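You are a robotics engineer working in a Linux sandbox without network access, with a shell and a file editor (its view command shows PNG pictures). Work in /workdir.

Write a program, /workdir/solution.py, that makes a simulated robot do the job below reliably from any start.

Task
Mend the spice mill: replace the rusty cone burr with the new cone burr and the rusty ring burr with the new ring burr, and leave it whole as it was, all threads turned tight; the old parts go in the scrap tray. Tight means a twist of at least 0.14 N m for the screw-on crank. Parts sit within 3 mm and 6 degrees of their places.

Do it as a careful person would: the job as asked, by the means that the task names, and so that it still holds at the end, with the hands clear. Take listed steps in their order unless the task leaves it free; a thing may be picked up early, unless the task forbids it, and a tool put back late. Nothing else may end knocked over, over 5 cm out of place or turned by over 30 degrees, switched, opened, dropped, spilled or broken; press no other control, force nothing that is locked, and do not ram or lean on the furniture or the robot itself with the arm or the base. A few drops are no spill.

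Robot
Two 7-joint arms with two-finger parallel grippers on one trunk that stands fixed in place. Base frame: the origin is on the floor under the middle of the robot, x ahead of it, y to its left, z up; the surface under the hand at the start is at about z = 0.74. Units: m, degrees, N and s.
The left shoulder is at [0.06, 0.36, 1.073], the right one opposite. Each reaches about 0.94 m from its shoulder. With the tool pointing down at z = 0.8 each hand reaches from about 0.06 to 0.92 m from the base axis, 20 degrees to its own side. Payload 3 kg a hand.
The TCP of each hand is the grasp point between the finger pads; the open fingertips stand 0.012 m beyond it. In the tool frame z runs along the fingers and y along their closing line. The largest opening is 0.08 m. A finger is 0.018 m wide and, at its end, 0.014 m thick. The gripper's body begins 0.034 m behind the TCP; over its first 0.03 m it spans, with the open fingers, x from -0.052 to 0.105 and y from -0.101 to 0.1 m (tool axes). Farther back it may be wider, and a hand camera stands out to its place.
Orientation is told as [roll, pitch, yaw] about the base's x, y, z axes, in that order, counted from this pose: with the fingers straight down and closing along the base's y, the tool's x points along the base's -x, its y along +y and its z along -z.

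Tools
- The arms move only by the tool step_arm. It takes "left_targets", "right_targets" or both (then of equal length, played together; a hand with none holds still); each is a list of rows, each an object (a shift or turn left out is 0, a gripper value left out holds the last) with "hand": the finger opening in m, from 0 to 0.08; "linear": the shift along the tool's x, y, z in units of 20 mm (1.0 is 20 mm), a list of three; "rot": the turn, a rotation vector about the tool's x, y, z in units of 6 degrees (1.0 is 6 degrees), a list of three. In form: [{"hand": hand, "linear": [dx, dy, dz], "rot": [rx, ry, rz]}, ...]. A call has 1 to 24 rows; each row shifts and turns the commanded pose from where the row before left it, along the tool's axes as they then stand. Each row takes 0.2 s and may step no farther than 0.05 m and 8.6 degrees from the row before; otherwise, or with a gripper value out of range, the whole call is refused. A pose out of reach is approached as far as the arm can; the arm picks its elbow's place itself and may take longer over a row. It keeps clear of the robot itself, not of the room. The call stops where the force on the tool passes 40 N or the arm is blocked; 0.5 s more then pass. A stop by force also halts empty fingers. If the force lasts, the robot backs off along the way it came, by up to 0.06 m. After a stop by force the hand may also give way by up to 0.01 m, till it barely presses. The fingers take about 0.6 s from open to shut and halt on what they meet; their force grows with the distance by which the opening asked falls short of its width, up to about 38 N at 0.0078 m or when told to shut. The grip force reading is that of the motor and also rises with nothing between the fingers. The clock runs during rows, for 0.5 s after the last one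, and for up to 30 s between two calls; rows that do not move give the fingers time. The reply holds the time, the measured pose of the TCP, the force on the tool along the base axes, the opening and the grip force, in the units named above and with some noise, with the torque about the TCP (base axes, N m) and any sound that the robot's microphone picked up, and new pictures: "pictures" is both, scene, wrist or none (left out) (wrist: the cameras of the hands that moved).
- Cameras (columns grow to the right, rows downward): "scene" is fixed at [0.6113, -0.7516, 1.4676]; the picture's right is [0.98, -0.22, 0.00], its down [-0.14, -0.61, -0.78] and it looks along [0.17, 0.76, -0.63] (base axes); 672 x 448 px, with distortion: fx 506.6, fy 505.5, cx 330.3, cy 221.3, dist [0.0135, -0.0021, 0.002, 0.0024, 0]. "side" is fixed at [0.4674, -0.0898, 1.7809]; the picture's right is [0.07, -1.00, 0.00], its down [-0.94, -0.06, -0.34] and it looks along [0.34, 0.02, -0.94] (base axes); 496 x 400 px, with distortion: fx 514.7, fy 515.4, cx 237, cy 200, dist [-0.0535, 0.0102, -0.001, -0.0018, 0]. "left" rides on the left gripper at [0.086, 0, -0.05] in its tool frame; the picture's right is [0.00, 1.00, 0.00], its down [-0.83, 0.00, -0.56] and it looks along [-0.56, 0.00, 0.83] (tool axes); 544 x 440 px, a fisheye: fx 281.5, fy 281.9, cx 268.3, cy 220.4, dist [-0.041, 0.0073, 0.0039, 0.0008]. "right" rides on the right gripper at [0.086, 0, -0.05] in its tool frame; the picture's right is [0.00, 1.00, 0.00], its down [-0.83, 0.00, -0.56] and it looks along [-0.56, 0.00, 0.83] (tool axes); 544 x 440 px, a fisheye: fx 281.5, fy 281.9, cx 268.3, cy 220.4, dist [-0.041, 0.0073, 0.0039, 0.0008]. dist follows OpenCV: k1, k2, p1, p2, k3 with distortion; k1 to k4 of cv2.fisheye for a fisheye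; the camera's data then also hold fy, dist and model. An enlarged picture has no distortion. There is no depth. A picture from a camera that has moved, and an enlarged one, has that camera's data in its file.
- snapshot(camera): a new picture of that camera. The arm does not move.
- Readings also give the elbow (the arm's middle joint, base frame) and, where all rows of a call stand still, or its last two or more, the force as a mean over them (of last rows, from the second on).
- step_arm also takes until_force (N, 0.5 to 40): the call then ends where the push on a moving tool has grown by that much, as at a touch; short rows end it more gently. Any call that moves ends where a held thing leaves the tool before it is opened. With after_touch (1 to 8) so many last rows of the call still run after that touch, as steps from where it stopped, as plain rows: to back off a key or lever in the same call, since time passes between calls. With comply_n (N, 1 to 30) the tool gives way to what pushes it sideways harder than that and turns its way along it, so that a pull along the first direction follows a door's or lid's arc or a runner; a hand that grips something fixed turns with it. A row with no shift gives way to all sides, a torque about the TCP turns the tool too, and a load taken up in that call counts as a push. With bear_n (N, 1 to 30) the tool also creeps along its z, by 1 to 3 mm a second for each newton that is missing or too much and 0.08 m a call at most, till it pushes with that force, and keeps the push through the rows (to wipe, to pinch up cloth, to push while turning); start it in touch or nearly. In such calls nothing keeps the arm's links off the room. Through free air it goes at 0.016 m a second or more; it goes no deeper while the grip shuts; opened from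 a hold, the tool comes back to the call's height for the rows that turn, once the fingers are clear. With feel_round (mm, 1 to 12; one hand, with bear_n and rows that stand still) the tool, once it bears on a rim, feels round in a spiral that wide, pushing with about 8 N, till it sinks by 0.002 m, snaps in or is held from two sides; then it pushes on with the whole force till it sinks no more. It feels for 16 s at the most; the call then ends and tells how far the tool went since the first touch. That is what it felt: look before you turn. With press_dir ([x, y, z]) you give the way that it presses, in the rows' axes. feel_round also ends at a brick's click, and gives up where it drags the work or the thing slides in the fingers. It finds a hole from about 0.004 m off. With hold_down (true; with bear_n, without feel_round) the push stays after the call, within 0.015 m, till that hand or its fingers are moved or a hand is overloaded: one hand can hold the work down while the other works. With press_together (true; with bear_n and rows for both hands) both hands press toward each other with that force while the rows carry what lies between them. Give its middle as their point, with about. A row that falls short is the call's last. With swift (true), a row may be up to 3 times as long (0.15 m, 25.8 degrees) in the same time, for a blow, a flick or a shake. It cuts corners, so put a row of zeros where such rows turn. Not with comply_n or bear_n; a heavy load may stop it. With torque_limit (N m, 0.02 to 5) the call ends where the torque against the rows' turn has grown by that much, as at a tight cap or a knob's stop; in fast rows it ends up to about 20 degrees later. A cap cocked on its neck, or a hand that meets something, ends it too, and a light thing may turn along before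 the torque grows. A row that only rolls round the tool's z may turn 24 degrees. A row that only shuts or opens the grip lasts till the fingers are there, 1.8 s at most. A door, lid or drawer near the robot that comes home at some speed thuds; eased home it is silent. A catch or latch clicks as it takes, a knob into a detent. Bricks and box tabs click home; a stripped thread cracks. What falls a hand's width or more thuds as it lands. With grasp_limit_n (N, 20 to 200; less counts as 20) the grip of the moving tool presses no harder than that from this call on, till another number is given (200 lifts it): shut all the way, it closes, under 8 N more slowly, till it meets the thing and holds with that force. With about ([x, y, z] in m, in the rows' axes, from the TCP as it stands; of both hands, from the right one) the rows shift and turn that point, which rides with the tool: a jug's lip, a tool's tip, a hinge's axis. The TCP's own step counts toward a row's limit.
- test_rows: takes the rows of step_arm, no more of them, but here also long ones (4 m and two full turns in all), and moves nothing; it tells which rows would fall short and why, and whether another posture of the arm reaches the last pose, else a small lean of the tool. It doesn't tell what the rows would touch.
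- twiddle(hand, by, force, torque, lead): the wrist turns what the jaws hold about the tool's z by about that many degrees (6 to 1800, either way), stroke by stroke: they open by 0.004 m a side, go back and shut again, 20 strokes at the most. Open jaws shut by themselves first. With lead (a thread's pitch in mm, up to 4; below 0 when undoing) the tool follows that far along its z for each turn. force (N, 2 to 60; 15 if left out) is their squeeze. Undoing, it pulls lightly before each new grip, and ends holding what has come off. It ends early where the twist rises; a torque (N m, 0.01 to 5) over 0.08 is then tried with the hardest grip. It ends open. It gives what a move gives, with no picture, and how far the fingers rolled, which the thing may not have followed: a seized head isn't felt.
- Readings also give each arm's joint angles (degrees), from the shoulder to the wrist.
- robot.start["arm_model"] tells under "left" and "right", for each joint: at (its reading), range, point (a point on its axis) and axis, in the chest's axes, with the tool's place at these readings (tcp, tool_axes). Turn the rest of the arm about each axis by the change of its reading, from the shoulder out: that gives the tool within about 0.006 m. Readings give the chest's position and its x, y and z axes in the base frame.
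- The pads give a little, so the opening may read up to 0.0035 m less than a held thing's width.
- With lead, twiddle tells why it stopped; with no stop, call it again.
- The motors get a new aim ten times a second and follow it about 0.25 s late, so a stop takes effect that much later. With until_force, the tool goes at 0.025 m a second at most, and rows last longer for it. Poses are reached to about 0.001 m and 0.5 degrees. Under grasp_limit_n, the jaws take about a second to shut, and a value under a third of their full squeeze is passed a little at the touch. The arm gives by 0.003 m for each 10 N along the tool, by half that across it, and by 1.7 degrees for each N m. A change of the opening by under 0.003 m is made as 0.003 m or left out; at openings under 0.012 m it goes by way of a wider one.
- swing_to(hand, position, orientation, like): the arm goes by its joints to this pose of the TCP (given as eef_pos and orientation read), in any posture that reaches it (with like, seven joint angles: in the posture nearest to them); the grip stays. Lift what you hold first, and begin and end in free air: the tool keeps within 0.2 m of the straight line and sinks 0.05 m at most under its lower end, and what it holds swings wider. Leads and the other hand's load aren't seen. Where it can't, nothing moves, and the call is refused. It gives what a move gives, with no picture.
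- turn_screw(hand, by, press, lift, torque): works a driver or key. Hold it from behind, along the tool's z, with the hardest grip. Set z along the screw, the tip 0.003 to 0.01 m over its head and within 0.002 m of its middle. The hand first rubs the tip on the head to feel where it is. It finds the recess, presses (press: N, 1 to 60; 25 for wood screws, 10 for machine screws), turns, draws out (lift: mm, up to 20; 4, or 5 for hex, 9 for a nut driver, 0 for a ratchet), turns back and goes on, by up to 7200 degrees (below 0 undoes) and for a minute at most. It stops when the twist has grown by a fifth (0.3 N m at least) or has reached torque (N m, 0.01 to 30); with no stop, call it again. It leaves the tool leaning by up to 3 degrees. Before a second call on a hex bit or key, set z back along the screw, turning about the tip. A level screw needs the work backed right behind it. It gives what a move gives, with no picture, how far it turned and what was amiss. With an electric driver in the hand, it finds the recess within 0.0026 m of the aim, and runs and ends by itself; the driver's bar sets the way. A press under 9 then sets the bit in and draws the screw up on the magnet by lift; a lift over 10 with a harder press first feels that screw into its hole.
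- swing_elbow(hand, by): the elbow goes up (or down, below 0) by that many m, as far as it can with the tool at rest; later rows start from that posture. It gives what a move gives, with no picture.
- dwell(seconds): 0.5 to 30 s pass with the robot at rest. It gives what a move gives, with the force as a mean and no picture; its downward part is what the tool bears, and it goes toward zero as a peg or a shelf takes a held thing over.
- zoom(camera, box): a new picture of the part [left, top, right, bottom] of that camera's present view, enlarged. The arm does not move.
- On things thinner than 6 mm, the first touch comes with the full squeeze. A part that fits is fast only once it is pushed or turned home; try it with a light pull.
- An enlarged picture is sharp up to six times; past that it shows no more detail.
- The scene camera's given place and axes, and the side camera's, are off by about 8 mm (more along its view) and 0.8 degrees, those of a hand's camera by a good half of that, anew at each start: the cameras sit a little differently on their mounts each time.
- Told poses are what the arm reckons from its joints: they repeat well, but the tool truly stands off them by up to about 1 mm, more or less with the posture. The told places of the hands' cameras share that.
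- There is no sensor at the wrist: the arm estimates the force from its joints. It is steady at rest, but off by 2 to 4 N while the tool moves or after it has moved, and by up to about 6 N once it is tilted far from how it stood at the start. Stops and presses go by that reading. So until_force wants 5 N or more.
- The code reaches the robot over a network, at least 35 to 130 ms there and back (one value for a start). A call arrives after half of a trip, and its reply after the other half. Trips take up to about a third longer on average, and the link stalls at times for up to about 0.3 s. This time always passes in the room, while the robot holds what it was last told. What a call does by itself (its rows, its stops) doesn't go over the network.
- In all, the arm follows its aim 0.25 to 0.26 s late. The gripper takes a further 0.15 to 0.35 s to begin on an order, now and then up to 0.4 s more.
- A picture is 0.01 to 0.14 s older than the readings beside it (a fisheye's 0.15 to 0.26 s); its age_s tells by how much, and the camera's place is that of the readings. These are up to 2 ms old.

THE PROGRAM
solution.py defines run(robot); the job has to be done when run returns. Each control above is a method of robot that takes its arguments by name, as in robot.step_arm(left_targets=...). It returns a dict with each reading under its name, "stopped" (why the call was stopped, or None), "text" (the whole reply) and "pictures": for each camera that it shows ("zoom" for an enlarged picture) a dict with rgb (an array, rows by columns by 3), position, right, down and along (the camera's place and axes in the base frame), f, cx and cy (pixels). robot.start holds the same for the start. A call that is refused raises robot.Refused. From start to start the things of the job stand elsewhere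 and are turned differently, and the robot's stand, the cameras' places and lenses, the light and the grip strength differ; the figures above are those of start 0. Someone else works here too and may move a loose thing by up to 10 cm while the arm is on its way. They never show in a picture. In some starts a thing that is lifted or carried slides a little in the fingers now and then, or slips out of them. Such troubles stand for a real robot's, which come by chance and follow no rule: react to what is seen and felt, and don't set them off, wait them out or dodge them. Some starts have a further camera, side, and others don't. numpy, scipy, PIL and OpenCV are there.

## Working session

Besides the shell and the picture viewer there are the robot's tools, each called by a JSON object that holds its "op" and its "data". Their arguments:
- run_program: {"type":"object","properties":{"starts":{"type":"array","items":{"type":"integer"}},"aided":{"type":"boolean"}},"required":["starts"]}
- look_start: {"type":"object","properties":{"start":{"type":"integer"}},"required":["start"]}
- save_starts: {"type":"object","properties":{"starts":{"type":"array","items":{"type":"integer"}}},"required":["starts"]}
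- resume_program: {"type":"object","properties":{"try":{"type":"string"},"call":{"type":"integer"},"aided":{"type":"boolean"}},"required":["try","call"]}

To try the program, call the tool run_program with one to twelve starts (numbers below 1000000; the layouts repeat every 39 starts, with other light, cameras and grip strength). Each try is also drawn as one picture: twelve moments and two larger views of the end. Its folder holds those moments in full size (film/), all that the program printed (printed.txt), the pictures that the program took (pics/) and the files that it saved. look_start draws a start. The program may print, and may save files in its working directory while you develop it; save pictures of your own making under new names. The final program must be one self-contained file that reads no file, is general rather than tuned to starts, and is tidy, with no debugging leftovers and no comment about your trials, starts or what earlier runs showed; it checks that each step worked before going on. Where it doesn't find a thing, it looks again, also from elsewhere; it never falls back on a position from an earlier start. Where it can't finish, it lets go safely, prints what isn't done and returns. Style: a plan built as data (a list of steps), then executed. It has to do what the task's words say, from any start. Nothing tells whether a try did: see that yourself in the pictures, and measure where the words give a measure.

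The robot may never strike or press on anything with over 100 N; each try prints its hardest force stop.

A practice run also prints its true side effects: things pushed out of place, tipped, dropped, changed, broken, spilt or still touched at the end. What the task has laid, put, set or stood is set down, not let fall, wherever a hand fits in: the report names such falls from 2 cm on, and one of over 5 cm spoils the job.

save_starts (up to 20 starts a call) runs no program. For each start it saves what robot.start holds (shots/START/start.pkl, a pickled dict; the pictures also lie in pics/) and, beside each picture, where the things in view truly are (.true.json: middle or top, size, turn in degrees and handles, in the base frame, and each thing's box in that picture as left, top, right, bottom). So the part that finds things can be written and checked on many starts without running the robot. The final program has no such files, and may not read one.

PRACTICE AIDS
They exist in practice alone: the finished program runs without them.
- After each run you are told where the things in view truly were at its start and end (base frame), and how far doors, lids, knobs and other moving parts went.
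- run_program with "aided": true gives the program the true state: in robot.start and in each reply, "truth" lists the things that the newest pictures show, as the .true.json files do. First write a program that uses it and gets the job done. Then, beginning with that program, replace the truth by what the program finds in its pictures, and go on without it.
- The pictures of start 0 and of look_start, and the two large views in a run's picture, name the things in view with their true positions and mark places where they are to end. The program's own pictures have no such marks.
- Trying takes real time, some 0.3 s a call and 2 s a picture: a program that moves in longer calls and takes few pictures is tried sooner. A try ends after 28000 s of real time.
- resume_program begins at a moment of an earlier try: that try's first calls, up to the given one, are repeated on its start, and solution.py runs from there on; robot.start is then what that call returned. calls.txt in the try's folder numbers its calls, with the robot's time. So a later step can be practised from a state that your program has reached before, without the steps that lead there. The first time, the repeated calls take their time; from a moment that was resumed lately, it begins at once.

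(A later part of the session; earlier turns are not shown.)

{"op": "run_program", "data": {"starts": [0,1,2,3,4,5,6,7,8,13,14,17], "aided": true}}

```text
start 0: the program ran to its end; ended at 555 s after 381 calls; force stops 0; side effects: none; picture: runs/013_start0/film.png
truly, at the start (base frame, m): spice mill middle [0.791, -0.103, 0.824], turned -87.0 degrees; new cone burr middle [0.72, -0.309, 0.761], turned 37.0 degrees; new ring burr middle [0.71, -0.221, 0.752], turned -17.0 degrees; hopper middle [0.794, -0.103, 0.865], turned -87.0 degrees; screw-on crank middle [0.824, -0.102, 0.915], turned -87.0 degrees; rusty cone burr middle [0.794, -0.103, 0.849], turned -87.0 degrees; rusty ring burr middle [0.794, -0.103, 0.84], turned -87.0 degrees; scrap top [0.775, 0.17, 0.744], turned -90.0 degrees
truly, at the end (base frame, m): spice mill middle [0.791, -0.103, 0.824], turned -88.0 degrees; new cone burr middle [0.794, -0.103, 0.849], turned 9.0 degrees; new ring burr middle [0.794, -0.103, 0.84], turned 1.0 degrees; hopper middle [0.793, -0.103, 0.865], turned -84.0 degrees; screw-on crank middle [0.824, -0.102, 0.915], turned -88.0 degrees; rusty cone burr middle [0.735, 0.189, 0.765], turned -4.0 degrees; rusty ring burr middle [0.775, 0.152, 0.756], turned -21.0 degrees; scrap top [0.775, 0.17, 0.744], turned -90.0 degrees; leaflet middle [1.076, -0.087, 0.873], turned -75.0 degrees; scrap tray middle [0.775, 0.17, 0.752], turned -90.0 degrees
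    ]
[354 #239] inhand new ring [ 0.4  0.2 -0.2] tilt 0 w 0.045 yaw 0 z 0.978
[356 #241] inhand new ring [ 0.4 -0.3  0.1] tilt 0 w 0.045 yaw 0 z 0.888
[363 #245] touch True 0.0713
[368 #250] transfer hopper right [  0.521  -0.35    0.795 -61.      0.   ] mill
[388 #265] inhand hopper [0.5 0.  0.8] tilt 0 w 0.0217 yaw -61 z 0.945
[388 #266] put hopper [  0.794  -0.103   0.889 -87.      0.   ]
[392 #269] inhand hopper [ 0.5 -0.2  1. ] tilt 0 w 0.0217 yaw -87 z 0.944
[394 #271] inhand hopper [ 0.1  0.2 -0.3] tilt 0 w 0.0217 yaw -87 z 0.904
[399 #273] touch False 0.0
[404 #278] transfer crank right [  0.5205  -0.1041   0.758  -60.       0.    ] mill
[427 #295] inhand crank [0.5 0.3 0.4] tilt 0 w 0.0267 yaw 195 z 0.982
[427 #296] put crank [  0.794  -0.103   0.914 108.      0.   ]
[434 #300] inhand crank [ 0.1  0.1 -0. ] tilt 1 w 0.0267 yaw 3 z 0.983
[438 #304] inhand crank [0.1 1.1 0.2] tilt 1 w 0.0267 yaw 4 z 0.948
[444 #309] touch True 0.7
[447 #310] screw 180.0 [  0.794   -0.1037   0.9214 -72.3      0.1   ] 0.0267 0.07
[447 #311] inhand crank [ 0.4 -0.5  0.4] tilt 0 w 0.0267 yaw 183 z 0.903
[459 #317] screw 420.0 [  0.7937  -0.1034   0.9203 -42.4     -0.1   ] 0.0267 -0.05
[459 #318] inhand crank [ 0.3 -0.2 -0.7] tilt 0 w 0.0267 yaw -57 z 0.903
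[472 #325] screw 660.0 [  0.7941  -0.1036   0.9201 -42.9      0.1   ] 0.0267 0.03
[472 #326] inhand crank [0.7 0.1 0.1] tilt 0 w 0.0267 yaw 62 z 0.902
[484 #333] screw 900.0 [  0.7939  -0.1035   0.9194 -42.9     -0.1   ] 0.0267 -0.06
[484 #334] inhand crank [0.7 0.1 0.4] tilt 0 w 0.0267 yaw 182 z 0.901
[496 #341] screw 1140.0 [  0.7938  -0.1035   0.9192 -43.4      0.    ] 0.0267 0.08
[496 #342] inhand crank [0.2 0.2 1.2] tilt 0 w 0.0267 yaw -58 z 0.9
[506 #347] screw 1380.0 [  0.7938  -0.1036   0.9184 -44.      -0.1   ] 0.0267 0.14
[506 #348] inhand crank [1.1 0.3 1.4] tilt 0 w 0.0267 yaw 61 z 0.899
[519 #355] screw 1620.0 [  0.7939  -0.1034   0.9175 -44.3      0.1   ] 0.0267 0.04
[519 #356] inhand crank [ 0.2 -0.3  1.5] tilt 0 w 0.0267 yaw 181 z 0.898
[529 #361] screw 1860.0 [  0.7937  -0.1033   0.917  -44.7     -0.1   ] 0.0267 -0.03
[529 #362] inhand crank [0.6 0.  1. ] tilt 0 w 0.0267 yaw -59 z 0.898
[541 #369] screw 2100.0 [  0.7943  -0.1039   0.9164 -45.2     -0.3   ] 0.0267 -0.09
[541 #370] inhand crank [0.3 0.1 1.4] tilt 0 w 0.0267 yaw 61 z 0.897
[550 #375] screw 2220.0 [ 0.7941 -0.1022  0.916  75.1    -0.2   ] 0.0267 0.24
[550 #376] inhand crank [1.1 0.3 2. ] tilt 0 w 0.0267 yaw 2 z 0.896
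The mill is mended.

start 1: the program ran to its end; ended at 254 s after 216 calls; force stops 0; side effects: none; picture: runs/013_start1/film.png
truly, at the start (base frame, m): spice mill middle [0.569, -0.043, 0.824], turned -82.0 degrees; new cone burr middle [0.773, -0.311, 0.761], turned -4.0 degrees; new ring burr middle [0.65, -0.191, 0.752], turned 51.0 degrees; hopper middle [0.572, -0.042, 0.865], turned -82.0 degrees; screw-on crank middle [0.602, -0.039, 0.915], turned -82.0 degrees; rusty cone burr middle [0.572, -0.042, 0.849], turned -82.0 degrees; rusty ring burr middle [0.572, -0.042, 0.84], turned -82.0 degrees; scrap top [0.675, 0.27, 0.744], turned -90.0 degrees; scrap tray middle [0.675, 0.27, 0.752], turned -90.0 degrees
truly, at the end (base frame, m): spice mill middle [0.569, -0.043, 0.824], turned -82.0 degrees; new cone burr middle [0.773, -0.311, 0.761], turned -4.0 degrees; new ring burr middle [0.65, -0.191, 0.752], turned 51.0 degrees; hopper middle [0.38, 0.139, 0.771], turned -61.0 degrees; screw-on crank middle [0.512, -0.355, 0.759], turned 14.0 degrees; rusty cone burr middle [0.572, -0.042, 0.849], turned -82.0 degrees; rusty ring burr middle [0.675, 0.252, 0.756], turned 110.0 degrees; scrap top [0.676, 0.27, 0.744], turned -90.0 degrees; scrap tray middle [0.676, 0.27, 0.752], turned -90.0 degrees
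 16, 17, 18 (row 5: the arm would meet the other arm; short by 0.015 m and 2.0 degrees; no clear posture reaches the last pose fro
[253 #206] TEST left hand would fall short: row 5, 6, 7, 8, 9, 10, 11, 12, 13, 14, 15, 16, 17, 18 (row 5: the arm would meet the other arm; short by 0.013 m and 1.0 degrees; no clear posture reaches the last pose fro
[253 #207] TEST left hand would fall short: row 5, 6, 7, 8, 9, 10, 11, 12, 13, 14, 15, 16, 17, 18 (row 5: the arm would meet the other arm; short by 0.011 m and 1.0 degrees; another posture of the arm reaches the las
[253 #208] TEST left hand would fall short: row 5, 6, 7, 8, 9, 10, 11, 12, 13, 14, 15, 16, 17, 18 (row 5: the arm would meet the other arm; short by 0.017 m and 2.0 degrees; no clear posture reaches the last pose fro
[253 #209] TEST left hand would fall short: row 5, 6, 7, 8, 9, 10, 11, 12, 13, 14, 15, 16, 17, 18 (row 5: the arm would meet the other arm; short by 0.018 m and 3.0 degrees; no clear posture reaches the last pose fro
[253 #210] TEST left hand would fall short: row 5, 6, 7, 8, 9, 10, 11, 12, 13, 14, 15, 16, 17, 18 (row 5: the arm would meet the other arm; short by 0.021 m and 4.0 degrees; no clear posture reaches the last pose fro
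[253 #211] TEST left hand would fall short: row 5, 6, 7, 8, 9, 10, 11, 12, 13, 14, 15, 16, 17, 18 (row 5: the arm would meet the other arm; short by 0.019 m and 3.0 degrees; no clear posture reaches the last pose fro
[253 #212] TEST left hand would fall short: row 5, 6, 7, 8, 9, 10, 11, 12, 13, 14, 15, 16, 17, 18 (row 5: the arm would meet the other arm; short by 0.013 m and 1.0 degrees; no clear posture reaches the last pose fro
[253 #213] TEST left hand would fall short: row 5, 6, 7, 8, 9, 10, 11, 12, 13, 14, 15, 16, 17, 18 (row 5: the arm would meet the other arm; short by 0.015 m and 2.0 degrees; no clear posture reaches the last pose fro
[253 #214] TEST left hand would fall short: row 6, 7, 8, 9, 10, 11, 12, 13, 14, 15, 16, 17, 18 (row 6: the arm would meet the other arm; short by 0.014 m and 5.0 degrees; another posture of the arm reaches the last p
[253 #215] TEST left hand would fall short: row 6, 7, 8, 9, 10, 11, 12, 13, 14, 15, 16, 17, 18 (row 6: the arm would meet the other arm; short by 0.014 m and 5.0 degrees; another posture of the arm reaches the last p
Stopped: no arm can take the rusty cone. Not done: [('move', 'rusty cone', 'tray'), ('move', 'new cone', 'mill'), ('move', 'new ring', 'mill'), ('move', 'hopper', 'mill'), ('move', 'crank', 'mill')]

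start 2: the program ran to its end; ended at 495 s after 378 calls; force stops 0; side effects: none; picture: runs/013_start2/film.png
truly, at the start (base frame, m): spice mill middle [0.556, -0.112, 0.824], turned -80.0 degrees; new cone burr middle [0.738, -0.172, 0.761], turned 80.0 degrees; new ring burr middle [0.437, -0.256, 0.752], turned 108.0 degrees; hopper middle [0.559, -0.112, 0.865], turned -80.0 degrees; screw-on crank middle [0.589, -0.106, 0.915], turned -80.0 degrees; rusty cone burr middle [0.559, -0.112, 0.849], turned -80.0 degrees; rusty ring burr middle [0.559, -0.112, 0.84], turned -80.0 degrees; scrap top [0.675, 0.12, 0.744], turned -90.0 degrees
truly, at the end (base frame, m): spice mill middle [0.556, -0.112, 0.824], turned -80.0 degrees; new cone burr middle [0.559, -0.112, 0.849], turned 75.0 degrees; new ring burr middle [0.559, -0.112, 0.84], turned 111.0 degrees; hopper middle [0.559, -0.112, 0.865], turned -80.0 degrees; screw-on crank middle [0.589, -0.107, 0.915], turned -81.0 degrees; rusty cone burr middle [0.635, 0.138, 0.765], turned -80.0 degrees; rusty ring burr middle [0.675, 0.102, 0.756], turned -100.0 degrees; scrap top [0.675, 0.12, 0.744], turned -90.0 degrees; scrap tray middle [0.675, 0.12, 0.752], turned -90.0 degrees
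5.    ]
[317 #245] inhand new ring [-0.6  0.3 -0.2] tilt 0 w 0.0449 yaw 110 z 0.977
[319 #247] inhand new ring [-0.4 -0.4 -0.4] tilt 0 w 0.0449 yaw 111 z 0.888
[326 #252] touch True -0.225
[331 #257] transfer hopper right [  0.415   0.106   0.795 121.      0.   ] mill
[353 #272] inhand hopper [ 0.7 -0.1  0.7] tilt 0 w 0.0218 yaw -59 z 0.944
[353 #273] put hopper [  0.559  -0.112   0.889 100.      0.   ]
[356 #276] inhand hopper [0.  0.7 1. ] tilt 0 w 0.0218 yaw -80 z 0.944
[360 #280] inhand hopper [0.9 0.2 1.1] tilt 0 w 0.0218 yaw -80 z 0.903
[365 #283] touch True 0.5
[370 #288] transfer crank right [  0.6245  -0.3829   0.758  120.       0.    ] mill
[388 #302] inhand crank [-0.4 -0.6  0.1] tilt 0 w 0.0267 yaw 15 z 0.982
[388 #303] put crank [  0.559  -0.112   0.914 115.      0.   ]
[390 #306] inhand crank [0.3 0.3 2.4] tilt 4 w 0.0267 yaw 10 z 0.98
[392 #308] inhand crank [-0.3 -0.1  2. ] tilt 4 w 0.0267 yaw 10 z 0.946
[395 #311] touch True 1.0
[398 #312] screw 180.0 [  0.5593  -0.1127   0.922  -65.5     -0.2   ] 0.0267 0.15
[398 #313] inhand crank [1.1 0.2 1. ] tilt 0 w 0.0267 yaw 190 z 0.903
[410 #320] screw 420.0 [  0.5596  -0.1125   0.9214 -35.9     -0.2   ] 0.0267 0.08
[410 #321] inhand crank [1.4 0.6 0.4] tilt 0 w 0.0267 yaw -51 z 0.903
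[422 #328] screw 660.0 [  0.5596  -0.1126   0.9206 -36.1      0.2   ] 0.0267 0.0
[422 #329] inhand crank [1.  0.6 0.6] tilt 0 w 0.0267 yaw 69 z 0.902
[432 #334] screw 900.0 [  0.5592  -0.1124   0.9194 -36.7     -0.3   ] 0.0267 0.07
[432 #335] inhand crank [0.3 0.1 0.4] tilt 0 w 0.0267 yaw 189 z 0.901
[442 #340] screw 1140.0 [  0.5594  -0.1127   0.9184 -37.3      0.1   ] 0.0267 0.07
[442 #341] inhand crank [0.5 0.5 0.4] tilt 0 w 0.0267 yaw -52 z 0.9
[452 #346] screw 1380.0 [  0.5595  -0.1125   0.9179 -37.9      0.2   ] 0.0267 0.08
[452 #347] inhand crank [ 0.8 -0.4  0.9] tilt 0 w 0.0267 yaw 68 z 0.899
[461 #352] screw 1620.0 [  0.5593  -0.1124   0.917  -38.2     -0.2   ] 0.0267 -0.01
[461 #353] inhand crank [0.2 0.  1. ] tilt 0 w 0.0267 yaw 187 z 0.898
[471 #358] screw 1860.0 [  0.5593  -0.1126   0.9163 -38.7      0.    ] 0.0267 0.13
[471 #359] inhand crank [1.1 0.4 0.3] tilt 0 w 0.0267 yaw -53 z 0.898
[480 #364] screw 2100.0 [  0.5595  -0.1125   0.9156 -39.4      0.    ] 0.0267 -0.06
[480 #365] inhand crank [0.6 0.1 0.6] tilt 0 w 0.0267 yaw 67 z 0.897
[491 #372] screw 2220.0 [ 0.5592 -0.1125  0.9159 81.1    -0.1   ] 0.0267 0.5
[491 #373] inhand crank [-1.1  0.6  1.9] tilt 0 w 0.0267 yaw 8 z 0.896
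The mill is mended.

start 3: the program ran to its end; ended at 412 s after 288 calls; force stops 0; side effects: cm ring is still touched; picture: runs/013_start3/film.png
truly, at the start (base frame, m): spice mill middle [0.649, -0.116, 0.824], turned -104.0 degrees; new cone burr middle [0.596, -0.326, 0.761], turned -107.0 degrees; new ring burr middle [0.778, -0.186, 0.752], turned -175.0 degrees; hopper middle [0.652, -0.116, 0.865], turned -104.0 degrees; screw-on crank middle [0.681, -0.123, 0.915], turned -104.0 degrees; rusty cone burr middle [0.652, -0.116, 0.849], turned -104.0 degrees; rusty ring burr middle [0.652, -0.116, 0.84], turned -104.0 degrees; scrap top [0.675, 0.22, 0.744], turned -90.0 degrees
truly, at the end (base frame, m): spice mill middle [0.649, -0.116, 0.824], turned -104.0 degrees; new cone burr middle [0.653, -0.116, 0.849], turned -110.0 degrees; new ring burr middle [0.555, -0.316, 0.99], turned 179.0 degrees; hopper middle [0.731, -0.456, 0.771], turned -120.0 degrees; screw-on crank middle [0.387, 0.009, 0.759], turned 74.0 degrees; rusty cone burr middle [0.635, 0.237, 0.765], turned -80.0 degrees; rusty ring burr middle [0.676, 0.202, 0.756], turned -100.0 degrees; scrap top [0.675, 0.22, 0.744], turned -90.0 degrees
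0 degrees; another posture of the arm reaches the last p
[242 #164] TEST left hand would fall short: row 6, 7, 8, 9, 10, 11, 12, 13, 14, 15, 16, 17, 18 (row 6: the arm would meet the other arm; short by 0.008 m and 3.0 degrees; another posture of the arm reaches the last p
[242 #165] TEST left hand would fall short: row 6, 7, 8, 9, 10, 11, 12, 13, 14, 15, 16, 17, 18 (row 6: the arm would meet the other arm; short by 0.008 m and 3.0 degrees; another posture of the arm reaches the last p
[242 #166] TEST left hand would fall short: row 6, 7, 8, 9, 10, 11, 12, 13, 14, 15, 16, 17, 18 (row 6: the arm would meet the other arm; short by 0.008 m and 3.0 degrees; another posture of the arm reaches the last p
[242 #167] TEST left hand would fall short: row 6, 7, 8, 9, 10, 11, 12, 13, 14, 15, 16, 17, 18 (row 6: the arm would meet the other arm; short by 0.007 m and 3.0 degrees; another posture of the arm reaches the last p
[242 #168] transfer rusty cone right [   0.652   -0.116    0.865 -104.      45.   ] tray
[270 #186] inhand rusty cone [-0.4  0.2 -1.4] tilt 0 w 0.0158 yaw -104 z 0.964
[270 #187] put rusty cone [  0.635   0.238   0.781 -80.     45.   ]
[274 #190] inhand rusty cone [ 0.2  0.1 -0.3] tilt 0 w 0.0158 yaw -80 z 0.962
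[279 #194] inhand rusty cone [-0.1  0.2 -1.1] tilt 0 w 0.0158 yaw -80 z 0.795
[286 #199] touch True -0.625
[292 #204] transfer new cone right [  0.596  -0.326   0.777 -67.     45.   ] mill
[314 #219] inhand new cone [-0.8  0.  -0.4] tilt 0 w 0.0158 yaw -107 z 0.963
[314 #220] put new cone [  0.6519  -0.1167   0.865  -70.      45.    ]
[317 #223] inhand new cone [-0.6  0.2 -0.4] tilt 1 w 0.0158 yaw -109 z 0.962
[321 #227] inhand new cone [-0.3 -0.  -0.3] tilt 1 w 0.0158 yaw -110 z 0.948
[334 #233] touch True -0.5064
[339 #238] transfer new ring right [  0.778  -0.186   0.762 185.      0.   ] table
[366 #254] inhand new ring [-0.1  0.5  0.6] tilt 0 w 0.0454 yaw -175 z 0.977
[366 #255] put new ring [  0.555  -0.315   0.762 180.      0.   ]
[369 #257] inhand new ring [ 0.4 -0.5  0.9] tilt 0 w 0.0454 yaw 180 z 0.977
[371 #259] inhand new ring [0.1 0.4 0.8] tilt 0 w 0.0454 yaw 180 z 0.789
[378 #264] touch True 0.3001
[384 #269] transfer new ring right [  0.555  -0.315   0.762 -20.     45.   ] mill
[411 #287] inhand new ring [-0.2 -0.1 -0.7] tilt 0 w 0.0454 yaw 179 z 0.978
[411 #287] put new ring None
Stopped: the right arm cannot put the new ring down. Not done: [('move', 'new ring', 'mill'), ('move', 'hopper', 'mill'), ('move', 'crank', 'mill')]

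start 4: the program ran to its end; ended at 318 s after 237 calls; force stops 0; side effects: none; picture: runs/013_start4/film.png
truly, at the start (base frame, m): spice mill middle [0.65, 0.034, 0.824], turned -108.0 degrees; new cone burr middle [0.73, -0.144, 0.761], turned 123.0 degrees; new ring burr middle [0.766, -0.256, 0.752], turned 110.0 degrees; hopper middle [0.653, 0.033, 0.865], turned -108.0 degrees; screw-on crank middle [0.682, 0.024, 0.915], turned -108.0 degrees; rusty cone burr middle [0.653, 0.033, 0.849], turned -108.0 degrees; rusty ring burr middle [0.653, 0.033, 0.84], turned -108.0 degrees; scrap top [0.725, 0.27, 0.744], turned -90.0 degrees
truly, at the end (base frame, m): spice mill middle [0.65, 0.034, 0.824], turned -108.0 degrees; new cone burr middle [0.73, -0.144, 0.761], turned 123.0 degrees; new ring burr middle [0.766, -0.256, 0.752], turned 110.0 degrees; hopper middle [0.45, 0.14, 0.771], turned -120.0 degrees; screw-on crank middle [0.491, -0.202, 0.759], turned 74.0 degrees; rusty cone burr middle [0.684, 0.252, 0.765], turned -100.0 degrees; rusty ring burr middle [0.725, 0.29, 0.756], turned -67.0 degrees; scrap top [0.726, 0.27, 0.744], turned -90.0 degrees; scrap tray middle [0.726, 0.27, 0.752], turned -90.0 degrees; leaflet middle [1.001, -0.022, 0.873], turned -97.0 degrees
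he tool turn
[228 #166] TEST left hand would fall short: row 15, 16, 17, 18 (row 15: the arm would meet the other arm; short by 0.026 m and 5.0 degrees; no clear posture reaches the last pose from here; it does with the tool turn
[228 #167] TEST left hand would fall short: row 16, 17, 18 (row 16: joint 1 at its end (1 is at the shoulder); short by 0.018 m and 3.0 degrees; no clear posture reaches the last pose from here)
[228 #168] TEST left hand would fall short: row 16, 17, 18 (row 16: joint 1 at its end (1 is at the shoulder); short by 0.027 m and 5.0 degrees; no clear posture reaches the last pose from here; it does with the tool
[228 #169] TEST left hand would fall short: row 16, 17, 18 (row 16: joint 1 at its end (1 is at the shoulder); short by 0.005 m and 1.0 degrees; no clear posture reaches the last pose from here; it does with the tool
[228 #170] TEST left hand would fall short: row 17, 18 (row 17: joint 1 at its end (1 is at the shoulder); short by 0.015 m and 2.0 degrees; no clear posture reaches the last pose from here; it does with the tool tur
[228 #171] transfer rusty ring left [ 0.415 -0.035  0.762 60.    45.   ] tray
[253 #187] inhand rusty ring [-1.2 -0.2 -1.2] tilt 0 w 0.0452 yaw -90 z 0.978
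[253 #188] put rusty ring [ 0.725  0.288  0.766 80.    45.   ]
[257 #191] inhand rusty ring [-0.3  0.2 -0.5] tilt 0 w 0.0452 yaw -70 z 0.98
[262 #195] inhand rusty ring [-0.4  0.  -1. ] tilt 0 w 0.0452 yaw -70 z 0.795
[269 #200] touch True -0.1102
[274 #205] transfer rusty cone right [   0.653    0.033    0.865 -108.      45.   ] tray
[300 #220] inhand rusty cone [0.4 0.3 0.2] tilt 1 w 0.016 yaw -107 z 0.963
[300 #221] put rusty cone [   0.685    0.252    0.781 -100.      45.   ]
[303 #224] inhand rusty cone [ 0.6 -0.1 -0.5] tilt 0 w 0.016 yaw -100 z 0.963
[305 #226] inhand rusty cone [-0.1 -0.1 -0. ] tilt 0 w 0.016 yaw -99 z 0.794
[311 #230] touch True -0.225
[317 #235] TEST left hand would fall short: row 5, 6, 7, 8, 9, 10, 11, 12, 13, 14, 15, 16, 17, 18 (row 5: the arm would meet the other arm; short by 0.017 m and 4.0 degrees; another posture of the arm reaches the las
[317 #236] TEST left hand would fall short: row 5, 6, 7, 8, 9, 10, 11, 12, 13, 14, 15, 16, 17, 18 (row 5: the arm would meet the other arm; short by 0.017 m and 4.0 degrees; another posture of the arm reaches the las
Stopped: no arm can take the new cone. Not done: [('move', 'new cone', 'mill'), ('move', 'new ring', 'mill'), ('move', 'hopper', 'mill'), ('move', 'crank', 'mill')]

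start 5: the program ran to its end; ended at 258 s after 188 calls; force stops 0; side effects: cm cone worn is still touched; cm case is still touched; picture: runs/013_start5/film.png
truly, at the start (base frame, m): spice mill middle [0.632, 0.055, 0.824], turned -94.0 degrees; new cone burr middle [0.761, -0.216, 0.761], turned -91.0 degrees; new ring burr middle [0.627, -0.187, 0.752], turned -150.0 degrees; hopper middle [0.635, 0.054, 0.865], turned -94.0 degrees; screw-on crank middle [0.665, 0.052, 0.915], turned -94.0 degrees; rusty cone burr middle [0.635, 0.054, 0.849], turned -94.0 degrees; rusty ring burr middle [0.635, 0.054, 0.84], turned -94.0 degrees; scrap top [0.675, 0.22, 0.744], turned -90.0 degrees
truly, at the end (base frame, m): spice mill middle [0.633, 0.055, 0.824], turned -94.0 degrees; new cone burr middle [0.761, -0.216, 0.761], turned -91.0 degrees; new ring burr middle [0.627, -0.187, 0.752], turned -150.0 degrees; hopper middle [0.416, 0.105, 0.771], turned -120.0 degrees; screw-on crank middle [0.424, -0.17, 0.759], turned -165.0 degrees; rusty cone burr middle [0.72, 0.238, 0.77], turned -80.0 degrees; rusty ring burr middle [0.636, 0.22, 0.756], turned 20.0 degrees; scrap top [0.675, 0.22, 0.744], turned -90.0 degrees; scrap tray middle [0.675, 0.22, 0.752], turned -90.0 degrees; leaflet middle [0.988, -0.082, 0.873], turned -76.0 degrees
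  41.7     0.1   ] 0.0268
[43 #31] unscrew 510.0 [ 0.6347  0.0543  0.9148 42.3    -0.1   ] 0.0268
[52 #36] unscrew 750.0 [ 0.6348  0.0543  0.916  42.9     0.2   ] 0.0268
[65 #43] unscrew 990.0 [ 0.6343  0.054   0.9172 43.3     0.    ] 0.0268
[75 #48] unscrew 1230.0 [ 0.6344  0.0541  0.9185 43.8    -0.1   ] 0.0268
[84 #53] unscrew 1470.0 [ 0.6349  0.0546  0.9193 44.5     0.1   ] 0.0268
[94 #58] unscrew 1710.0 [ 0.6343  0.0541  0.9203 45.1     0.2   ] 0.0268
[104 #64] unscrew 1950.0 [ 0.6344  0.0538  0.9219 45.5     0.    ] 0.0267
[107 #66] pull True 0.0
[119 #73] unscrew 2190.0 [ 0.6348  0.0545  0.9229 45.3     0.    ] 0.0267
[120 #74] pull False 5.7
[122 #77] inhand crank [-0.3 -0.7  0.9] tilt 0 w 0.0267 yaw 30 z 0.981
[122 #78] put crank [  0.415  -0.14    0.758 -60.      0.   ]
[127 #80] inhand crank [-0.4  0.4  1.3] tilt 0 w 0.0267 yaw -75 z 0.981
[131 #84] inhand crank [-1.1  0.4  2. ] tilt 0 w 0.0267 yaw -75 z 0.788
[138 #89] touch True 0.9
[143 #94] transfer hopper left [  0.635   0.054   0.889 -94.      0.   ] table
[165 #112] inhand hopper [-0.4  0.4 -0.2] tilt 0 w 0.0217 yaw -94 z 0.945
[165 #113] put hopper [   0.415    0.105    0.795 -120.       0.   ]
[168 #115] inhand hopper [0.3 0.7 0.9] tilt 0 w 0.0217 yaw -120 z 0.944
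[171 #118] inhand hopper [0.1 0.8 0.8] tilt 0 w 0.0217 yaw -120 z 0.789
[178 #123] touch True 0.4
[182 #128] transfer rusty ring left [  0.635   0.054   0.85  -94.     45.   ] tray
[201 #142] inhand rusty ring [-0.6  0.9  0.1] tilt 0 w 0.0455 yaw -94 z 0.978
[201 #143] put rusty ring [ 0.635  0.22   0.766 20.    45.   ]
[206 #146] inhand rusty ring [-0.9 -0.1  0.3] tilt 1 w 0.0455 yaw 20 z 0.976
[210 #150] inhand rusty ring [-1.2  0.3 -0.1] tilt 0 w 0.0455 yaw 20 z 0.793
[216 #154] touch True 0.475
[221 #159] transfer rusty cone left [  0.635   0.054   0.865 -94.     45.   ] tray
[244 #174] inhand rusty cone [-0.5  0.3  0.6] tilt 0 w 0.0159 yaw -94 z 0.962
[244 #175] put rusty cone [  0.715   0.238   0.781 -80.     45.   ]
[247 #178] inhand rusty cone [-0.   0.4 -0.2] tilt 0 w 0.0159 yaw -80 z 0.964
[251 #182] inhand rusty cone [-0.   0.2  0.1] tilt 0 w 0.0159 yaw -80 z 0.794
[257 #186] STOP step_arm stopped in row 8 (left hand): the arm was blocked (forearm on something outside); the comm
[258 #187] touch True 4.8676
Stopped: the rusty cone does not go down on the tray. Not done: [('move', 'rusty cone', 'tray'), ('move', 'new cone', 'mill'), ('move', 'new ring', 'mill'), ('move', 'hopper', 'mill'), ('move', 'crank', 'mill')]

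start 6: the program ran to its end; ended at 407 s after 358 calls; force stops 0; side effects: none; picture: runs/013_start6/film.png
truly, at the start (base frame, m): spice mill middle [0.726, -0.084, 0.824], turned -84.0 degrees; new cone burr middle [0.597, -0.133, 0.761], turned 43.0 degrees; new ring burr middle [0.606, -0.23, 0.752], turned -78.0 degrees; hopper middle [0.729, -0.084, 0.865], turned -84.0 degrees; screw-on crank middle [0.759, -0.081, 0.915], turned -84.0 degrees; rusty cone burr middle [0.729, -0.084, 0.849], turned -84.0 degrees; rusty ring burr middle [0.729, -0.084, 0.84], turned -84.0 degrees; scrap top [0.725, 0.17, 0.744], turned -90.0 degrees
truly, at the end (base frame, m): spice mill middle [0.726, -0.084, 0.824], turned -84.0 degrees; new cone burr middle [0.597, -0.133, 0.761], turned 43.0 degrees; new ring burr middle [0.606, -0.23, 0.752], turned -78.0 degrees; hopper middle [0.485, 0.035, 0.771], turned -61.0 degrees; screw-on crank middle [0.719, -0.391, 0.759], turned 21.0 degrees; rusty cone burr middle [0.729, -0.084, 0.849], turned -84.0 degrees; rusty ring burr middle [0.45, -0.176, 0.752], turned -80.0 degrees; scrap top [0.725, 0.17, 0.744], turned -90.0 degrees
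-0.3  0.6] tilt 0 w 0.0455 yaw -80 z 0.977
[358 #309] inhand rusty ring [-0.  -0.7  0.1] tilt 0 w 0.0454 yaw -80 z 0.79
[365 #314] touch True 0.1602
[370 #319] TEST left hand would fall short: row 11, 12, 13, 14, 15, 16, 17, 18 (row 11: the arm would meet the other arm; short by 0.021 m and 2.0 degrees; no clear posture reaches the last pose from here; it does wi
[370 #320] TEST left hand would fall short: row 11, 12, 13, 14, 15, 16, 17, 18 (row 11: the arm would meet the other arm; short by 0.025 m and 3.0 degrees; no clear posture reaches the last pose from here; it does wi
[370 #321] TEST left hand would fall short: row 11, 12, 13, 14, 15, 16, 17, 18 (row 11: the arm would meet the other arm; short by 0.03 m and 4.0 degrees; no clear posture reaches the last pose from here; it does wit
[370 #322] TEST left hand would fall short: row 11, 12, 13, 14, 15, 16, 17, 18 (row 11: the arm would meet the other arm; short by 0.028 m and 4.0 degrees; no clear posture reaches the last pose from here; it does wi
[370 #323] TEST left hand would fall short: row 11, 12, 13, 14, 15, 16, 17, 18 (row 11: the arm would meet the other arm; short by 0.016 m and 2.0 degrees; no clear posture reaches the last pose from here; it does wi
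[370 #324] TEST left hand would fall short: row 11, 12, 13, 14, 15, 16, 17, 18 (row 11: the arm would meet the other arm; short by 0.03 m and 6.0 degrees; another posture of the arm reaches the last pose)
[370 #325] TEST left hand would fall short: row 11, 12, 13, 14, 15, 16, 17, 18 (row 11: the arm would meet the other arm; short by 0.028 m and 5.0 degrees; another posture of the arm reaches the last pose)
[370 #326] TEST left hand would fall short: row 11, 12, 13, 14, 15, 16, 17, 18 (row 11: the arm would meet the other arm; short by 0.027 m and 5.0 degrees; another posture of the arm reaches the last pose)
[370 #327] transfer rusty ring right [  0.45   -0.175   0.762 120.     45.   ] table
[391 #343] inhand rusty ring [ 1.2 -0.1  0.1] tilt 0 w 0.0454 yaw -80 z 0.979
[391 #344] put rusty ring [  0.45   -0.175   0.762 120.     45.   ]
[392 #346] inhand rusty ring [0.6 0.  0.7] tilt 0 w 0.0454 yaw -80 z 0.978
[397 #350] inhand rusty ring [0.9 0.3 1. ] tilt 0 w 0.0454 yaw -79 z 0.79
[401 #353] touch True -0.5287
Stopped: the rusty ring did not get to the tray. Not done: [('move', 'rusty ring', 'tray'), ('move', 'rusty cone', 'tray'), ('move', 'new cone', 'mill'), ('move', 'new ring', 'mill'), ('move', 'hopper', 'mill'), ('move', 'crank', 'mill')]

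start 7: the program ran to its end; ended at 254 s after 185 calls; force stops 0; side effects: none; picture: runs/013_start7/film.png
truly, at the start (base frame, m): spice mill middle [0.732, -0.063, 0.824], turned -133.0 degrees; new cone burr middle [0.56, -0.385, 0.761], turned -102.0 degrees; new ring burr middle [0.634, -0.268, 0.752], turned 50.0 degrees; hopper middle [0.734, -0.065, 0.865], turned -133.0 degrees; screw-on crank middle [0.756, -0.086, 0.915], turned -133.0 degrees; rusty cone burr middle [0.734, -0.065, 0.849], turned -133.0 degrees; rusty ring burr middle [0.734, -0.065, 0.84], turned -133.0 degrees; scrap top [0.675, 0.17, 0.744], turned -90.0 degrees; scrap tray middle [0.675, 0.17, 0.752], turned -90.0 degrees
truly, at the end (base frame, m): spice mill middle [0.732, -0.063, 0.824], turned -133.0 degrees; new cone burr middle [0.56, -0.385, 0.761], turned -102.0 degrees; new ring burr middle [0.634, -0.268, 0.752], turned 50.0 degrees; hopper middle [0.415, 0.139, 0.771], turned -120.0 degrees; screw-on crank middle [0.421, -0.097, 0.759], turned 75.0 degrees; rusty cone burr middle [0.734, -0.065, 0.849], turned -133.0 degrees; rusty ring burr middle [0.741, -0.419, 0.752], turned -132.0 degrees; scrap top [0.675, 0.17, 0.744], turned -90.0 degrees; leaflet middle [1.036, -0.118, 0.873], turned -91.0 degrees
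rm; short by 0.015 m and 4.0 degrees; no clear posture reaches the last pose fro
[196 #132] TEST left hand would fall short: row 15, 16, 17, 18 (row 15: the arm would meet the other arm; short by 0.033 m and 8.0 degrees; another posture of the arm reaches the last pose)
[196 #133] TEST left hand would fall short: row 5, 6, 7, 8, 9, 10, 11, 12, 13, 14, 15, 16, 17, 18 (row 5: the arm would meet the other arm; short by 0.025 m and 9.0 degrees; another posture of the arm reaches the las
[196 #134] TEST left hand would fall short: row 5, 6, 7, 8, 9, 10, 11, 12, 13, 14, 15, 16, 17, 18 (row 5: the arm would meet the other arm; short by 0.025 m and 10.0 degrees; no clear posture reaches the last pose fr
[196 #135] TEST left hand would fall short: row 16, 17, 18 (row 16: joint 1 at its end (1 is at the shoulder); short by 0.012 m and 1.0 degrees; no clear posture reaches the last pose from here; it does with the tool
[196 #136] TEST left hand would fall short: row 17, 18 (row 17: joint 1, 7 at its end (1 is at the shoulder); short by 0.007 m and 1.0 degrees; another posture of the arm reaches the last pose)
[196 #137] TEST left hand would fall short: row 5, 6, 7, 8, 9, 10, 11, 12, 13, 14, 15, 16, 17, 18 (row 5: the arm would meet the other arm; short by 0.034 m and 12.0 degrees; another posture of the arm reaches the la
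[196 #138] TEST left hand would fall short: row 5, 6, 7, 8, 9, 10, 11, 12, 13, 14, 15, 16, 17, 18 (row 5: the arm would meet the other arm; short by 0.034 m and 12.0 degrees; another posture of the arm reaches the la
[196 #139] transfer rusty ring right [  0.734  -0.065   0.85  107.     45.   ] table
[220 #156] inhand rusty ring [-0.  -0.1  0.4] tilt 1 w 0.0452 yaw -133 z 0.978
[220 #157] put rusty ring [  0.73   -0.42    0.762 100.     45.   ]
[223 #159] inhand rusty ring [-0.3 -0.7 -0.1] tilt 0 w 0.0452 yaw -140 z 0.977
[226 #162] inhand rusty ring [-0.1 -0.1  0.5] tilt 1 w 0.0449 yaw -138 z 0.79
[231 #165] touch True 0.5824
[236 #170] transfer rusty ring right [  0.731  -0.421   0.762 102.     45.   ] table
[254 #184] STOP step_arm stopped in row 4 (right hand): the held thing left the tool; the commanded pose is now the
Stopped: the right arm was stopped: stopped in row 4 (right hand): the held thing left the tool; the commanded pose is now the measured one. Not done: [('move', 'rusty ring', 'tray'), ('move', 'rusty cone', 'tray'), ('move', 'new cone', 'mill'), ('move', 'new ring', 'mill'), ('move', 'hopper', 'mill'), ('move', 'crank', 'mill')]

start 8: the program ran to its end; ended at 252 s after 191 calls; force stops 0; side effects: none; picture: runs/013_start8/film.png
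truly, at the start (base frame, m): spice mill middle [0.62, -0.058, 0.824], turned -103.0 degrees; new cone burr middle [0.745, -0.002, 0.761], turned -82.0 degrees; new ring burr middle [0.587, -0.221, 0.752], turned -161.0 degrees; hopper middle [0.623, -0.059, 0.865], turned -103.0 degrees; screw-on crank middle [0.653, -0.066, 0.915], turned -103.0 degrees; rusty cone burr middle [0.623, -0.059, 0.849], turned -103.0 degrees; rusty ring burr middle [0.623, -0.059, 0.84], turned -103.0 degrees; scrap top [0.675, 0.22, 0.744], turned -90.0 degrees
truly, at the end (base frame, m): spice mill middle [0.62, -0.058, 0.824], turned -103.0 degrees; new cone burr middle [0.745, -0.002, 0.761], turned -82.0 degrees; new ring burr middle [0.587, -0.221, 0.752], turned -161.0 degrees; hopper middle [0.415, 0.105, 0.771], turned -120.0 degrees; screw-on crank middle [0.751, -0.407, 0.759], turned -135.0 degrees; rusty cone burr middle [0.636, 0.238, 0.765], turned -80.0 degrees; rusty ring burr middle [0.675, 0.202, 0.756], turned -100.0 degrees; scrap top [0.675, 0.22, 0.744], turned -90.0 degrees; scrap tray middle [0.675, 0.22, 0.752], turned -90.0 degrees
 fall short: row 6, 7, 8, 9, 10, 11, 12, 13, 14, 15, 16, 17, 18 (row 6: the arm would meet the other arm; short by 0.024 m and 3.0 degrees; no clear posture reaches the last pose from h
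[211 #151] TEST left hand would fall short: row 6, 7, 8, 9, 10, 11, 12, 13, 14, 15, 16, 17, 18 (row 6: the arm would meet the other arm; short by 0.025 m and 3.0 degrees; no clear posture reaches the last pose from h
[211 #152] TEST left hand would fall short: row 6, 7, 8, 9, 10, 11, 12, 13, 14, 15, 16, 17, 18 (row 6: the arm would meet the other arm; short by 0.025 m and 3.0 degrees; no clear posture reaches the last pose from h
[211 #153] TEST left hand would fall short: row 7, 8, 9, 10, 11, 12, 13, 14, 15, 16, 17, 18 (row 7: the arm would meet the other arm; short by 0.025 m and 10.0 degrees; another posture of the arm reaches the last pos
[211 #154] TEST left hand would fall short: row 7, 8, 9, 10, 11, 12, 13, 14, 15, 16, 17, 18 (row 7: the arm would meet the other arm; short by 0.025 m and 10.0 degrees; another posture of the arm reaches the last pos
[211 #155] TEST left hand would fall short: row 7, 8, 9, 10, 11, 12, 13, 14, 15, 16, 17, 18 (row 7: the arm would meet the other arm; short by 0.025 m and 12.0 degrees; another posture of the arm reaches the last pos
[211 #156] TEST left hand would fall short: row 9, 10, 11, 12, 13, 14, 15, 16, 17, 18 (row 9: the arm would meet the other arm; short by 0.023 m and 8.0 degrees; another posture of the arm reaches the last pose)
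[211 #157] transfer rusty cone right [   0.623   -0.059    0.865 -103.      45.   ] tray
[233 #172] inhand rusty cone [-0.5  0.3 -0. ] tilt 0 w 0.0157 yaw -103 z 0.963
[233 #173] put rusty cone [  0.635   0.238   0.781 -80.     45.   ]
[236 #176] inhand rusty cone [0.  0.3 0. ] tilt 0 w 0.0157 yaw -80 z 0.963
[239 #179] inhand rusty cone [ 0.2 -0.1  0.5] tilt 0 w 0.0157 yaw -80 z 0.794
[246 #184] touch True 0.2787
[251 #189] TEST left hand would fall short: row 6, 7, 8, 9, 10, 11, 12, 13, 14, 15, 16, 17, 18 (row 6: the arm would meet the other arm; short by 0.027 m and 4.0 degrees; no clear posture reaches the last pose from h
[251 #190] TEST left hand would fall short: row 6, 7, 8, 9, 10, 11, 12, 13, 14, 15, 16, 17, 18 (row 6: the arm would meet the other arm; short by 0.027 m and 4.0 degrees; no clear posture reaches the last pose from h
Stopped: no arm can take the new cone. Not done: [('move', 'new cone', 'mill'), ('move', 'new ring', 'mill'), ('move', 'hopper', 'mill'), ('move', 'crank', 'mill')]

start 13: the program ran to its end; ended at 245 s after 183 calls; force stops 0; side effects: none; picture: runs/013_start13/film.png
truly, at the start (base frame, m): spice mill middle [0.565, -0.054, 0.824], turned -77.0 degrees; new cone burr middle [0.754, -0.163, 0.761], turned 54.0 degrees; new ring burr middle [0.719, -0.008, 0.752], turned 93.0 degrees; hopper middle [0.568, -0.053, 0.865], turned -77.0 degrees; screw-on crank middle [0.598, -0.046, 0.915], turned -77.0 degrees; rusty cone burr middle [0.568, -0.053, 0.849], turned -77.0 degrees; rusty ring burr middle [0.568, -0.053, 0.84], turned -77.0 degrees; scrap top [0.675, 0.27, 0.744], turned -90.0 degrees; scrap tray middle [0.675, 0.27, 0.752], turned -90.0 degrees
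truly, at the end (base frame, m): spice mill middle [0.565, -0.054, 0.824], turned -77.0 degrees; new cone burr middle [0.754, -0.163, 0.761], turned 54.0 degrees; new ring burr middle [0.719, -0.008, 0.752], turned 93.0 degrees; hopper middle [0.415, 0.14, 0.771], turned -60.0 degrees; screw-on crank middle [0.525, -0.358, 0.759], turned 105.0 degrees; rusty cone burr middle [0.568, -0.053, 0.849], turned -77.0 degrees; rusty ring burr middle [0.379, -0.211, 0.752], turned -72.0 degrees; scrap top [0.675, 0.27, 0.744], turned -90.0 degrees; scrap tray middle [0.675, 0.27, 0.752], turned -90.0 degrees
posture reaches the last pose from here
[186 #131] TEST left hand would fall short: row 7, 8, 9, 10, 11, 12, 13, 14, 15, 16, 17, 18 (row 7: the arm would meet the other arm; short by 0.027 m and 5.0 degrees; no clear posture reaches the last pose from here
[186 #132] TEST left hand would fall short: row 7, 8, 9, 10, 11, 12, 13, 14, 15, 16, 17, 18 (row 7: the arm would meet the other arm; short by 0.018 m and 3.0 degrees; no clear posture reaches the last pose from here
[186 #133] TEST left hand would fall short: row 7, 8, 9, 10, 11, 12, 13, 14, 15, 16, 17, 18 (row 7: the arm would meet the other arm; short by 0.018 m and 2.0 degrees; no clear posture reaches the last pose from here
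[186 #134] TEST left hand would fall short: row 7, 8, 9, 10, 11, 12, 13, 14, 15, 16, 17, 18 (row 7: the arm would meet the other arm; short by 0.008 m and 1.0 degrees; no clear posture reaches the last pose from here
[186 #135] TEST left hand would fall short: row 7, 8, 9, 10, 11, 12, 13, 14, 15, 16, 17, 18 (row 7: the arm would meet the other arm; short by 0.007 m and 1.0 degrees; no clear posture reaches the last pose from here
[186 #136] TEST left hand would fall short: row 8, 9, 10, 11, 12, 13, 14, 15, 16, 17, 18 (row 8: the arm would meet the other arm; short by 0.028 m and 3.0 degrees; no clear posture reaches the last pose from here; i
[186 #137] TEST left hand would fall short: row 8, 9, 10, 11, 12, 13, 14, 15, 16, 17, 18 (row 8: the arm would meet the other arm; short by 0.027 m and 3.0 degrees; no clear posture reaches the last pose from here)
[186 #138] transfer rusty ring right [  0.568  -0.053   0.85  -47.     45.   ] table
[210 #154] inhand rusty ring [-0.5 -0.3 -0.1] tilt 1 w 0.045 yaw -76 z 0.978
[210 #155] put rusty ring [  0.38   -0.21    0.762 -40.     45.   ]
[213 #157] inhand rusty ring [ 0.3 -0.3 -0.1] tilt 0 w 0.045 yaw -70 z 0.978
[218 #161] inhand rusty ring [-0.2  0.3  0.2] tilt 1 w 0.045 yaw -70 z 0.79
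[224 #166] touch True -0.125
[230 #171] transfer rusty ring right [  0.38   -0.21    0.762 -70.     45.   ] tray
[244 #182] STOP step_arm stopped in row 3 (right hand): the held thing left the tool; the commanded pose is now the
Stopped: the right arm was stopped: stopped in row 3 (right hand): the held thing left the tool; the commanded pose is now the measured one. Not done: [('move', 'rusty ring', 'tray'), ('move', 'rusty cone', 'tray'), ('move', 'new cone', 'mill'), ('move', 'new ring', 'mill'), ('move', 'hopper', 'mill'), ('move', 'crank', 'mill')]

start 14: the program ran to its end; ended at 619 s after 493 calls; force stops 0; side effects: none; picture: runs/013_start14/film.png
truly, at the start (base frame, m): spice mill middle [0.769, 0.029, 0.824], turned -41.0 degrees; new cone burr middle [0.593, 0.006, 0.761], turned 124.0 degrees; new ring burr middle [0.789, -0.175, 0.752], turned 25.0 degrees; hopper middle [0.771, 0.031, 0.865], turned -41.0 degrees; screw-on crank middle [0.791, 0.055, 0.915], turned -41.0 degrees; rusty cone burr middle [0.771, 0.031, 0.849], turned -41.0 degrees; rusty ring burr middle [0.771, 0.031, 0.84], turned -41.0 degrees; scrap top [0.725, 0.27, 0.744], turned -90.0 degrees
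truly, at the end (base frame, m): spice mill middle [0.769, 0.029, 0.824], turned -41.0 degrees; new cone burr middle [0.771, 0.032, 0.849], turned 119.0 degrees; new ring burr middle [0.771, 0.032, 0.84], turned 20.0 degrees; hopper middle [0.772, 0.032, 0.865], turned -41.0 degrees; screw-on crank middle [0.582, -0.146, 0.759], turned 15.0 degrees; rusty cone burr middle [0.686, 0.252, 0.765], turned -20.0 degrees; rusty ring burr middle [0.725, 0.289, 0.756], turned -40.0 degrees; scrap top [0.725, 0.27, 0.744], turned -90.0 degrees
ould meet the other arm; short by 0.016 m and 0.0 degrees; no clear posture reaches the last pose from here; it does with the tool 
[544 #422] TEST left hand would fall short: row 14, 15, 16, 17, 18 (row 14: the arm would meet the other arm; short by 0.015 m and 1.0 degrees; no clear posture reaches the last pose from here; it does with the tool 
[544 #423] TEST left hand would fall short: row 14, 15, 16, 17, 18 (row 14: the arm would meet the other arm; short by 0.029 m and 12.0 degrees; no clear posture reaches the last pose from here; it does with the tool
[544 #424] TEST left hand would fall short: row 14, 15, 16, 17, 18 (row 14: the arm would meet the other arm; short by 0.015 m and 2.0 degrees; no clear posture reaches the last pose from here; it does with the tool 
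[544 #425] transfer crank right [ 0.5909 -0.1755  0.758  -0.      0.    ] table
[565 #442] inhand crank [-0.2 -0.4  0.1] tilt 0 w 0.0267 yaw 105 z 0.982
[565 #443] put crank [ 0.59  -0.175  0.758 -0.     0.   ]
[567 #445] inhand crank [ 0.1 -0.6 -0.2] tilt 1 w 0.0267 yaw 105 z 0.982
[569 #447] inhand crank [ 0.3 -0.6 -0.2] tilt 0 w 0.0267 yaw 104 z 0.79
[576 #452] touch True 0.0
[581 #457] TEST left hand would fall short: row 14, 15, 16, 17, 18 (row 14: the arm would meet the other arm; short by 0.021 m and 0.0 degrees; no clear posture reaches the last pose from here; it does with the tool 
[581 #458] TEST left hand would fall short: row 14, 15, 16, 17, 18 (row 14: the arm would meet the other arm; short by 0.021 m and 1.0 degrees; no clear posture reaches the last pose from here; it does with the tool 
[581 #459] TEST left hand would fall short: row 14, 15, 16, 17, 18 (row 14: the arm would meet the other arm; short by 0.031 m and 13.0 degrees; no clear posture reaches the last pose from here; it does with the tool
[581 #460] TEST left hand would fall short: row 14, 15, 16, 17, 18 (row 14: the arm would meet the other arm; short by 0.021 m and 2.0 degrees; no clear posture reaches the last pose from here; it does with the tool 
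[581 #461] transfer crank right [ 0.5899 -0.1745  0.758  -0.      0.    ] table
[601 #477] inhand crank [-0.2  0.4 -0.2] tilt 0 w 0.0267 yaw 105 z 0.982
[601 #478] put crank [ 0.59  -0.175  0.758  0.     0.   ]
[603 #480] inhand crank [-0.1  0.4  0.6] tilt 0 w 0.0267 yaw 105 z 0.981
[606 #483] inhand crank [ 0.2 -0.3  0.2] tilt 0 w 0.0267 yaw 105 z 0.79
[613 #488] touch True 0.1001
Stopped: the crank did not get to the mill. Not done: [('move', 'crank', 'mill')]

start 17: the program ran to its end; ended at 139 s after 90 calls; force stops 0; side effects: cm crank is still touched; picture: runs/013_start17/film.png
truly, at the start (base frame, m): spice mill middle [0.633, -0.096, 0.824], turned -36.0 degrees; new cone burr middle [0.794, -0.245, 0.761], turned 75.0 degrees; new ring burr middle [0.726, -0.391, 0.752], turned -18.0 degrees; hopper middle [0.635, -0.093, 0.865], turned -36.0 degrees; screw-on crank middle [0.652, -0.069, 0.915], turned -36.0 degrees; rusty cone burr middle [0.635, -0.093, 0.849], turned -36.0 degrees; rusty ring burr middle [0.635, -0.093, 0.84], turned -36.0 degrees; scrap top [0.725, 0.17, 0.744], turned -90.0 degrees
truly, at the end (base frame, m): spice mill middle [0.633, -0.096, 0.824], turned -36.0 degrees; new cone burr middle [0.794, -0.245, 0.761], turned 75.0 degrees; new ring burr middle [0.726, -0.391, 0.752], turned -18.0 degrees; hopper middle [0.635, -0.093, 0.865], turned -36.0 degrees; screw-on crank middle [0.49, -0.358, 0.763], turned 104.0 degrees; rusty cone burr middle [0.635, -0.093, 0.849], turned -36.0 degrees; rusty ring burr middle [0.635, -0.093, 0.84], turned -36.0 degrees; scrap top [0.725, 0.17, 0.744], turned -90.0 degrees
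[4 #5] transfer crank right [ 0.6341 -0.0937  0.914  69.      0.    ] table
[21 #17] unscrew 150.0 [  0.6347  -0.0934   0.9146 219.6     -0.1   ] 0.0268
[31 #22] unscrew 390.0 [  0.6342  -0.093    0.9157 190.2      0.2   ] 0.0268
[43 #29] unscrew 630.0 [  0.6348  -0.0933   0.9159 190.6     -0.1   ] 0.0268
[52 #34] unscrew 870.0 [  0.6352  -0.0931   0.9168 191.3      0.1   ] 0.0268
[62 #39] unscrew 1110.0 [  0.6353  -0.093    0.9174 191.8      0.1   ] 0.0268
[72 #45] unscrew 1350.0 [  0.6352  -0.0928   0.9187 192.1     -0.1   ] 0.0268
[84 #51] unscrew 1590.0 [  0.6352  -0.0928   0.9192 192.2      0.4   ] 0.0268
[96 #58] unscrew 1830.0 [  0.6342  -0.0932   0.92   192.2     -0.4   ] 0.0268
[98 #60] pull True 0.1001
[109 #66] unscrew 2070.0 [  0.6349  -0.0931   0.9211 192.6      0.5   ] 0.0268
[111 #68] pull True 0.0
[122 #74] unscrew 2310.0 [  0.6352  -0.0928   0.9216 193.4     -0.1   ] 0.0268
[123 #75] pull False 6.3
[125 #78] inhand crank [-0.4  0.1 -0.2] tilt 1 w 0.0268 yaw 208 z 0.982
[125 #79] put crank [  0.52   -0.35    0.758 180.      0.   ]
[128 #81] inhand crank [-1.1  0.2 10.6] tilt 8 w 0.0268 yaw 194 z 0.97
[128 #81] SLID
[133 #85] inhand crank [ 0.9  0.3 -0.4] tilt 8 w 0.0268 yaw 194 z 0.791
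[138 #89] touch False -3.6958
Stopped: the crank does not go down on the table. Not done: [('move', 'crank', 'table'), ('move', 'hopper', 'table'), ('move', 'rusty ring', 'tray'), ('move', 'rusty cone', 'tray'), ('move', 'new cone', 'mill'), ('move', 'new ring', 'mill'), ('move', 'hopper', 'mill'), ('move', 'crank', 'mill')]
```

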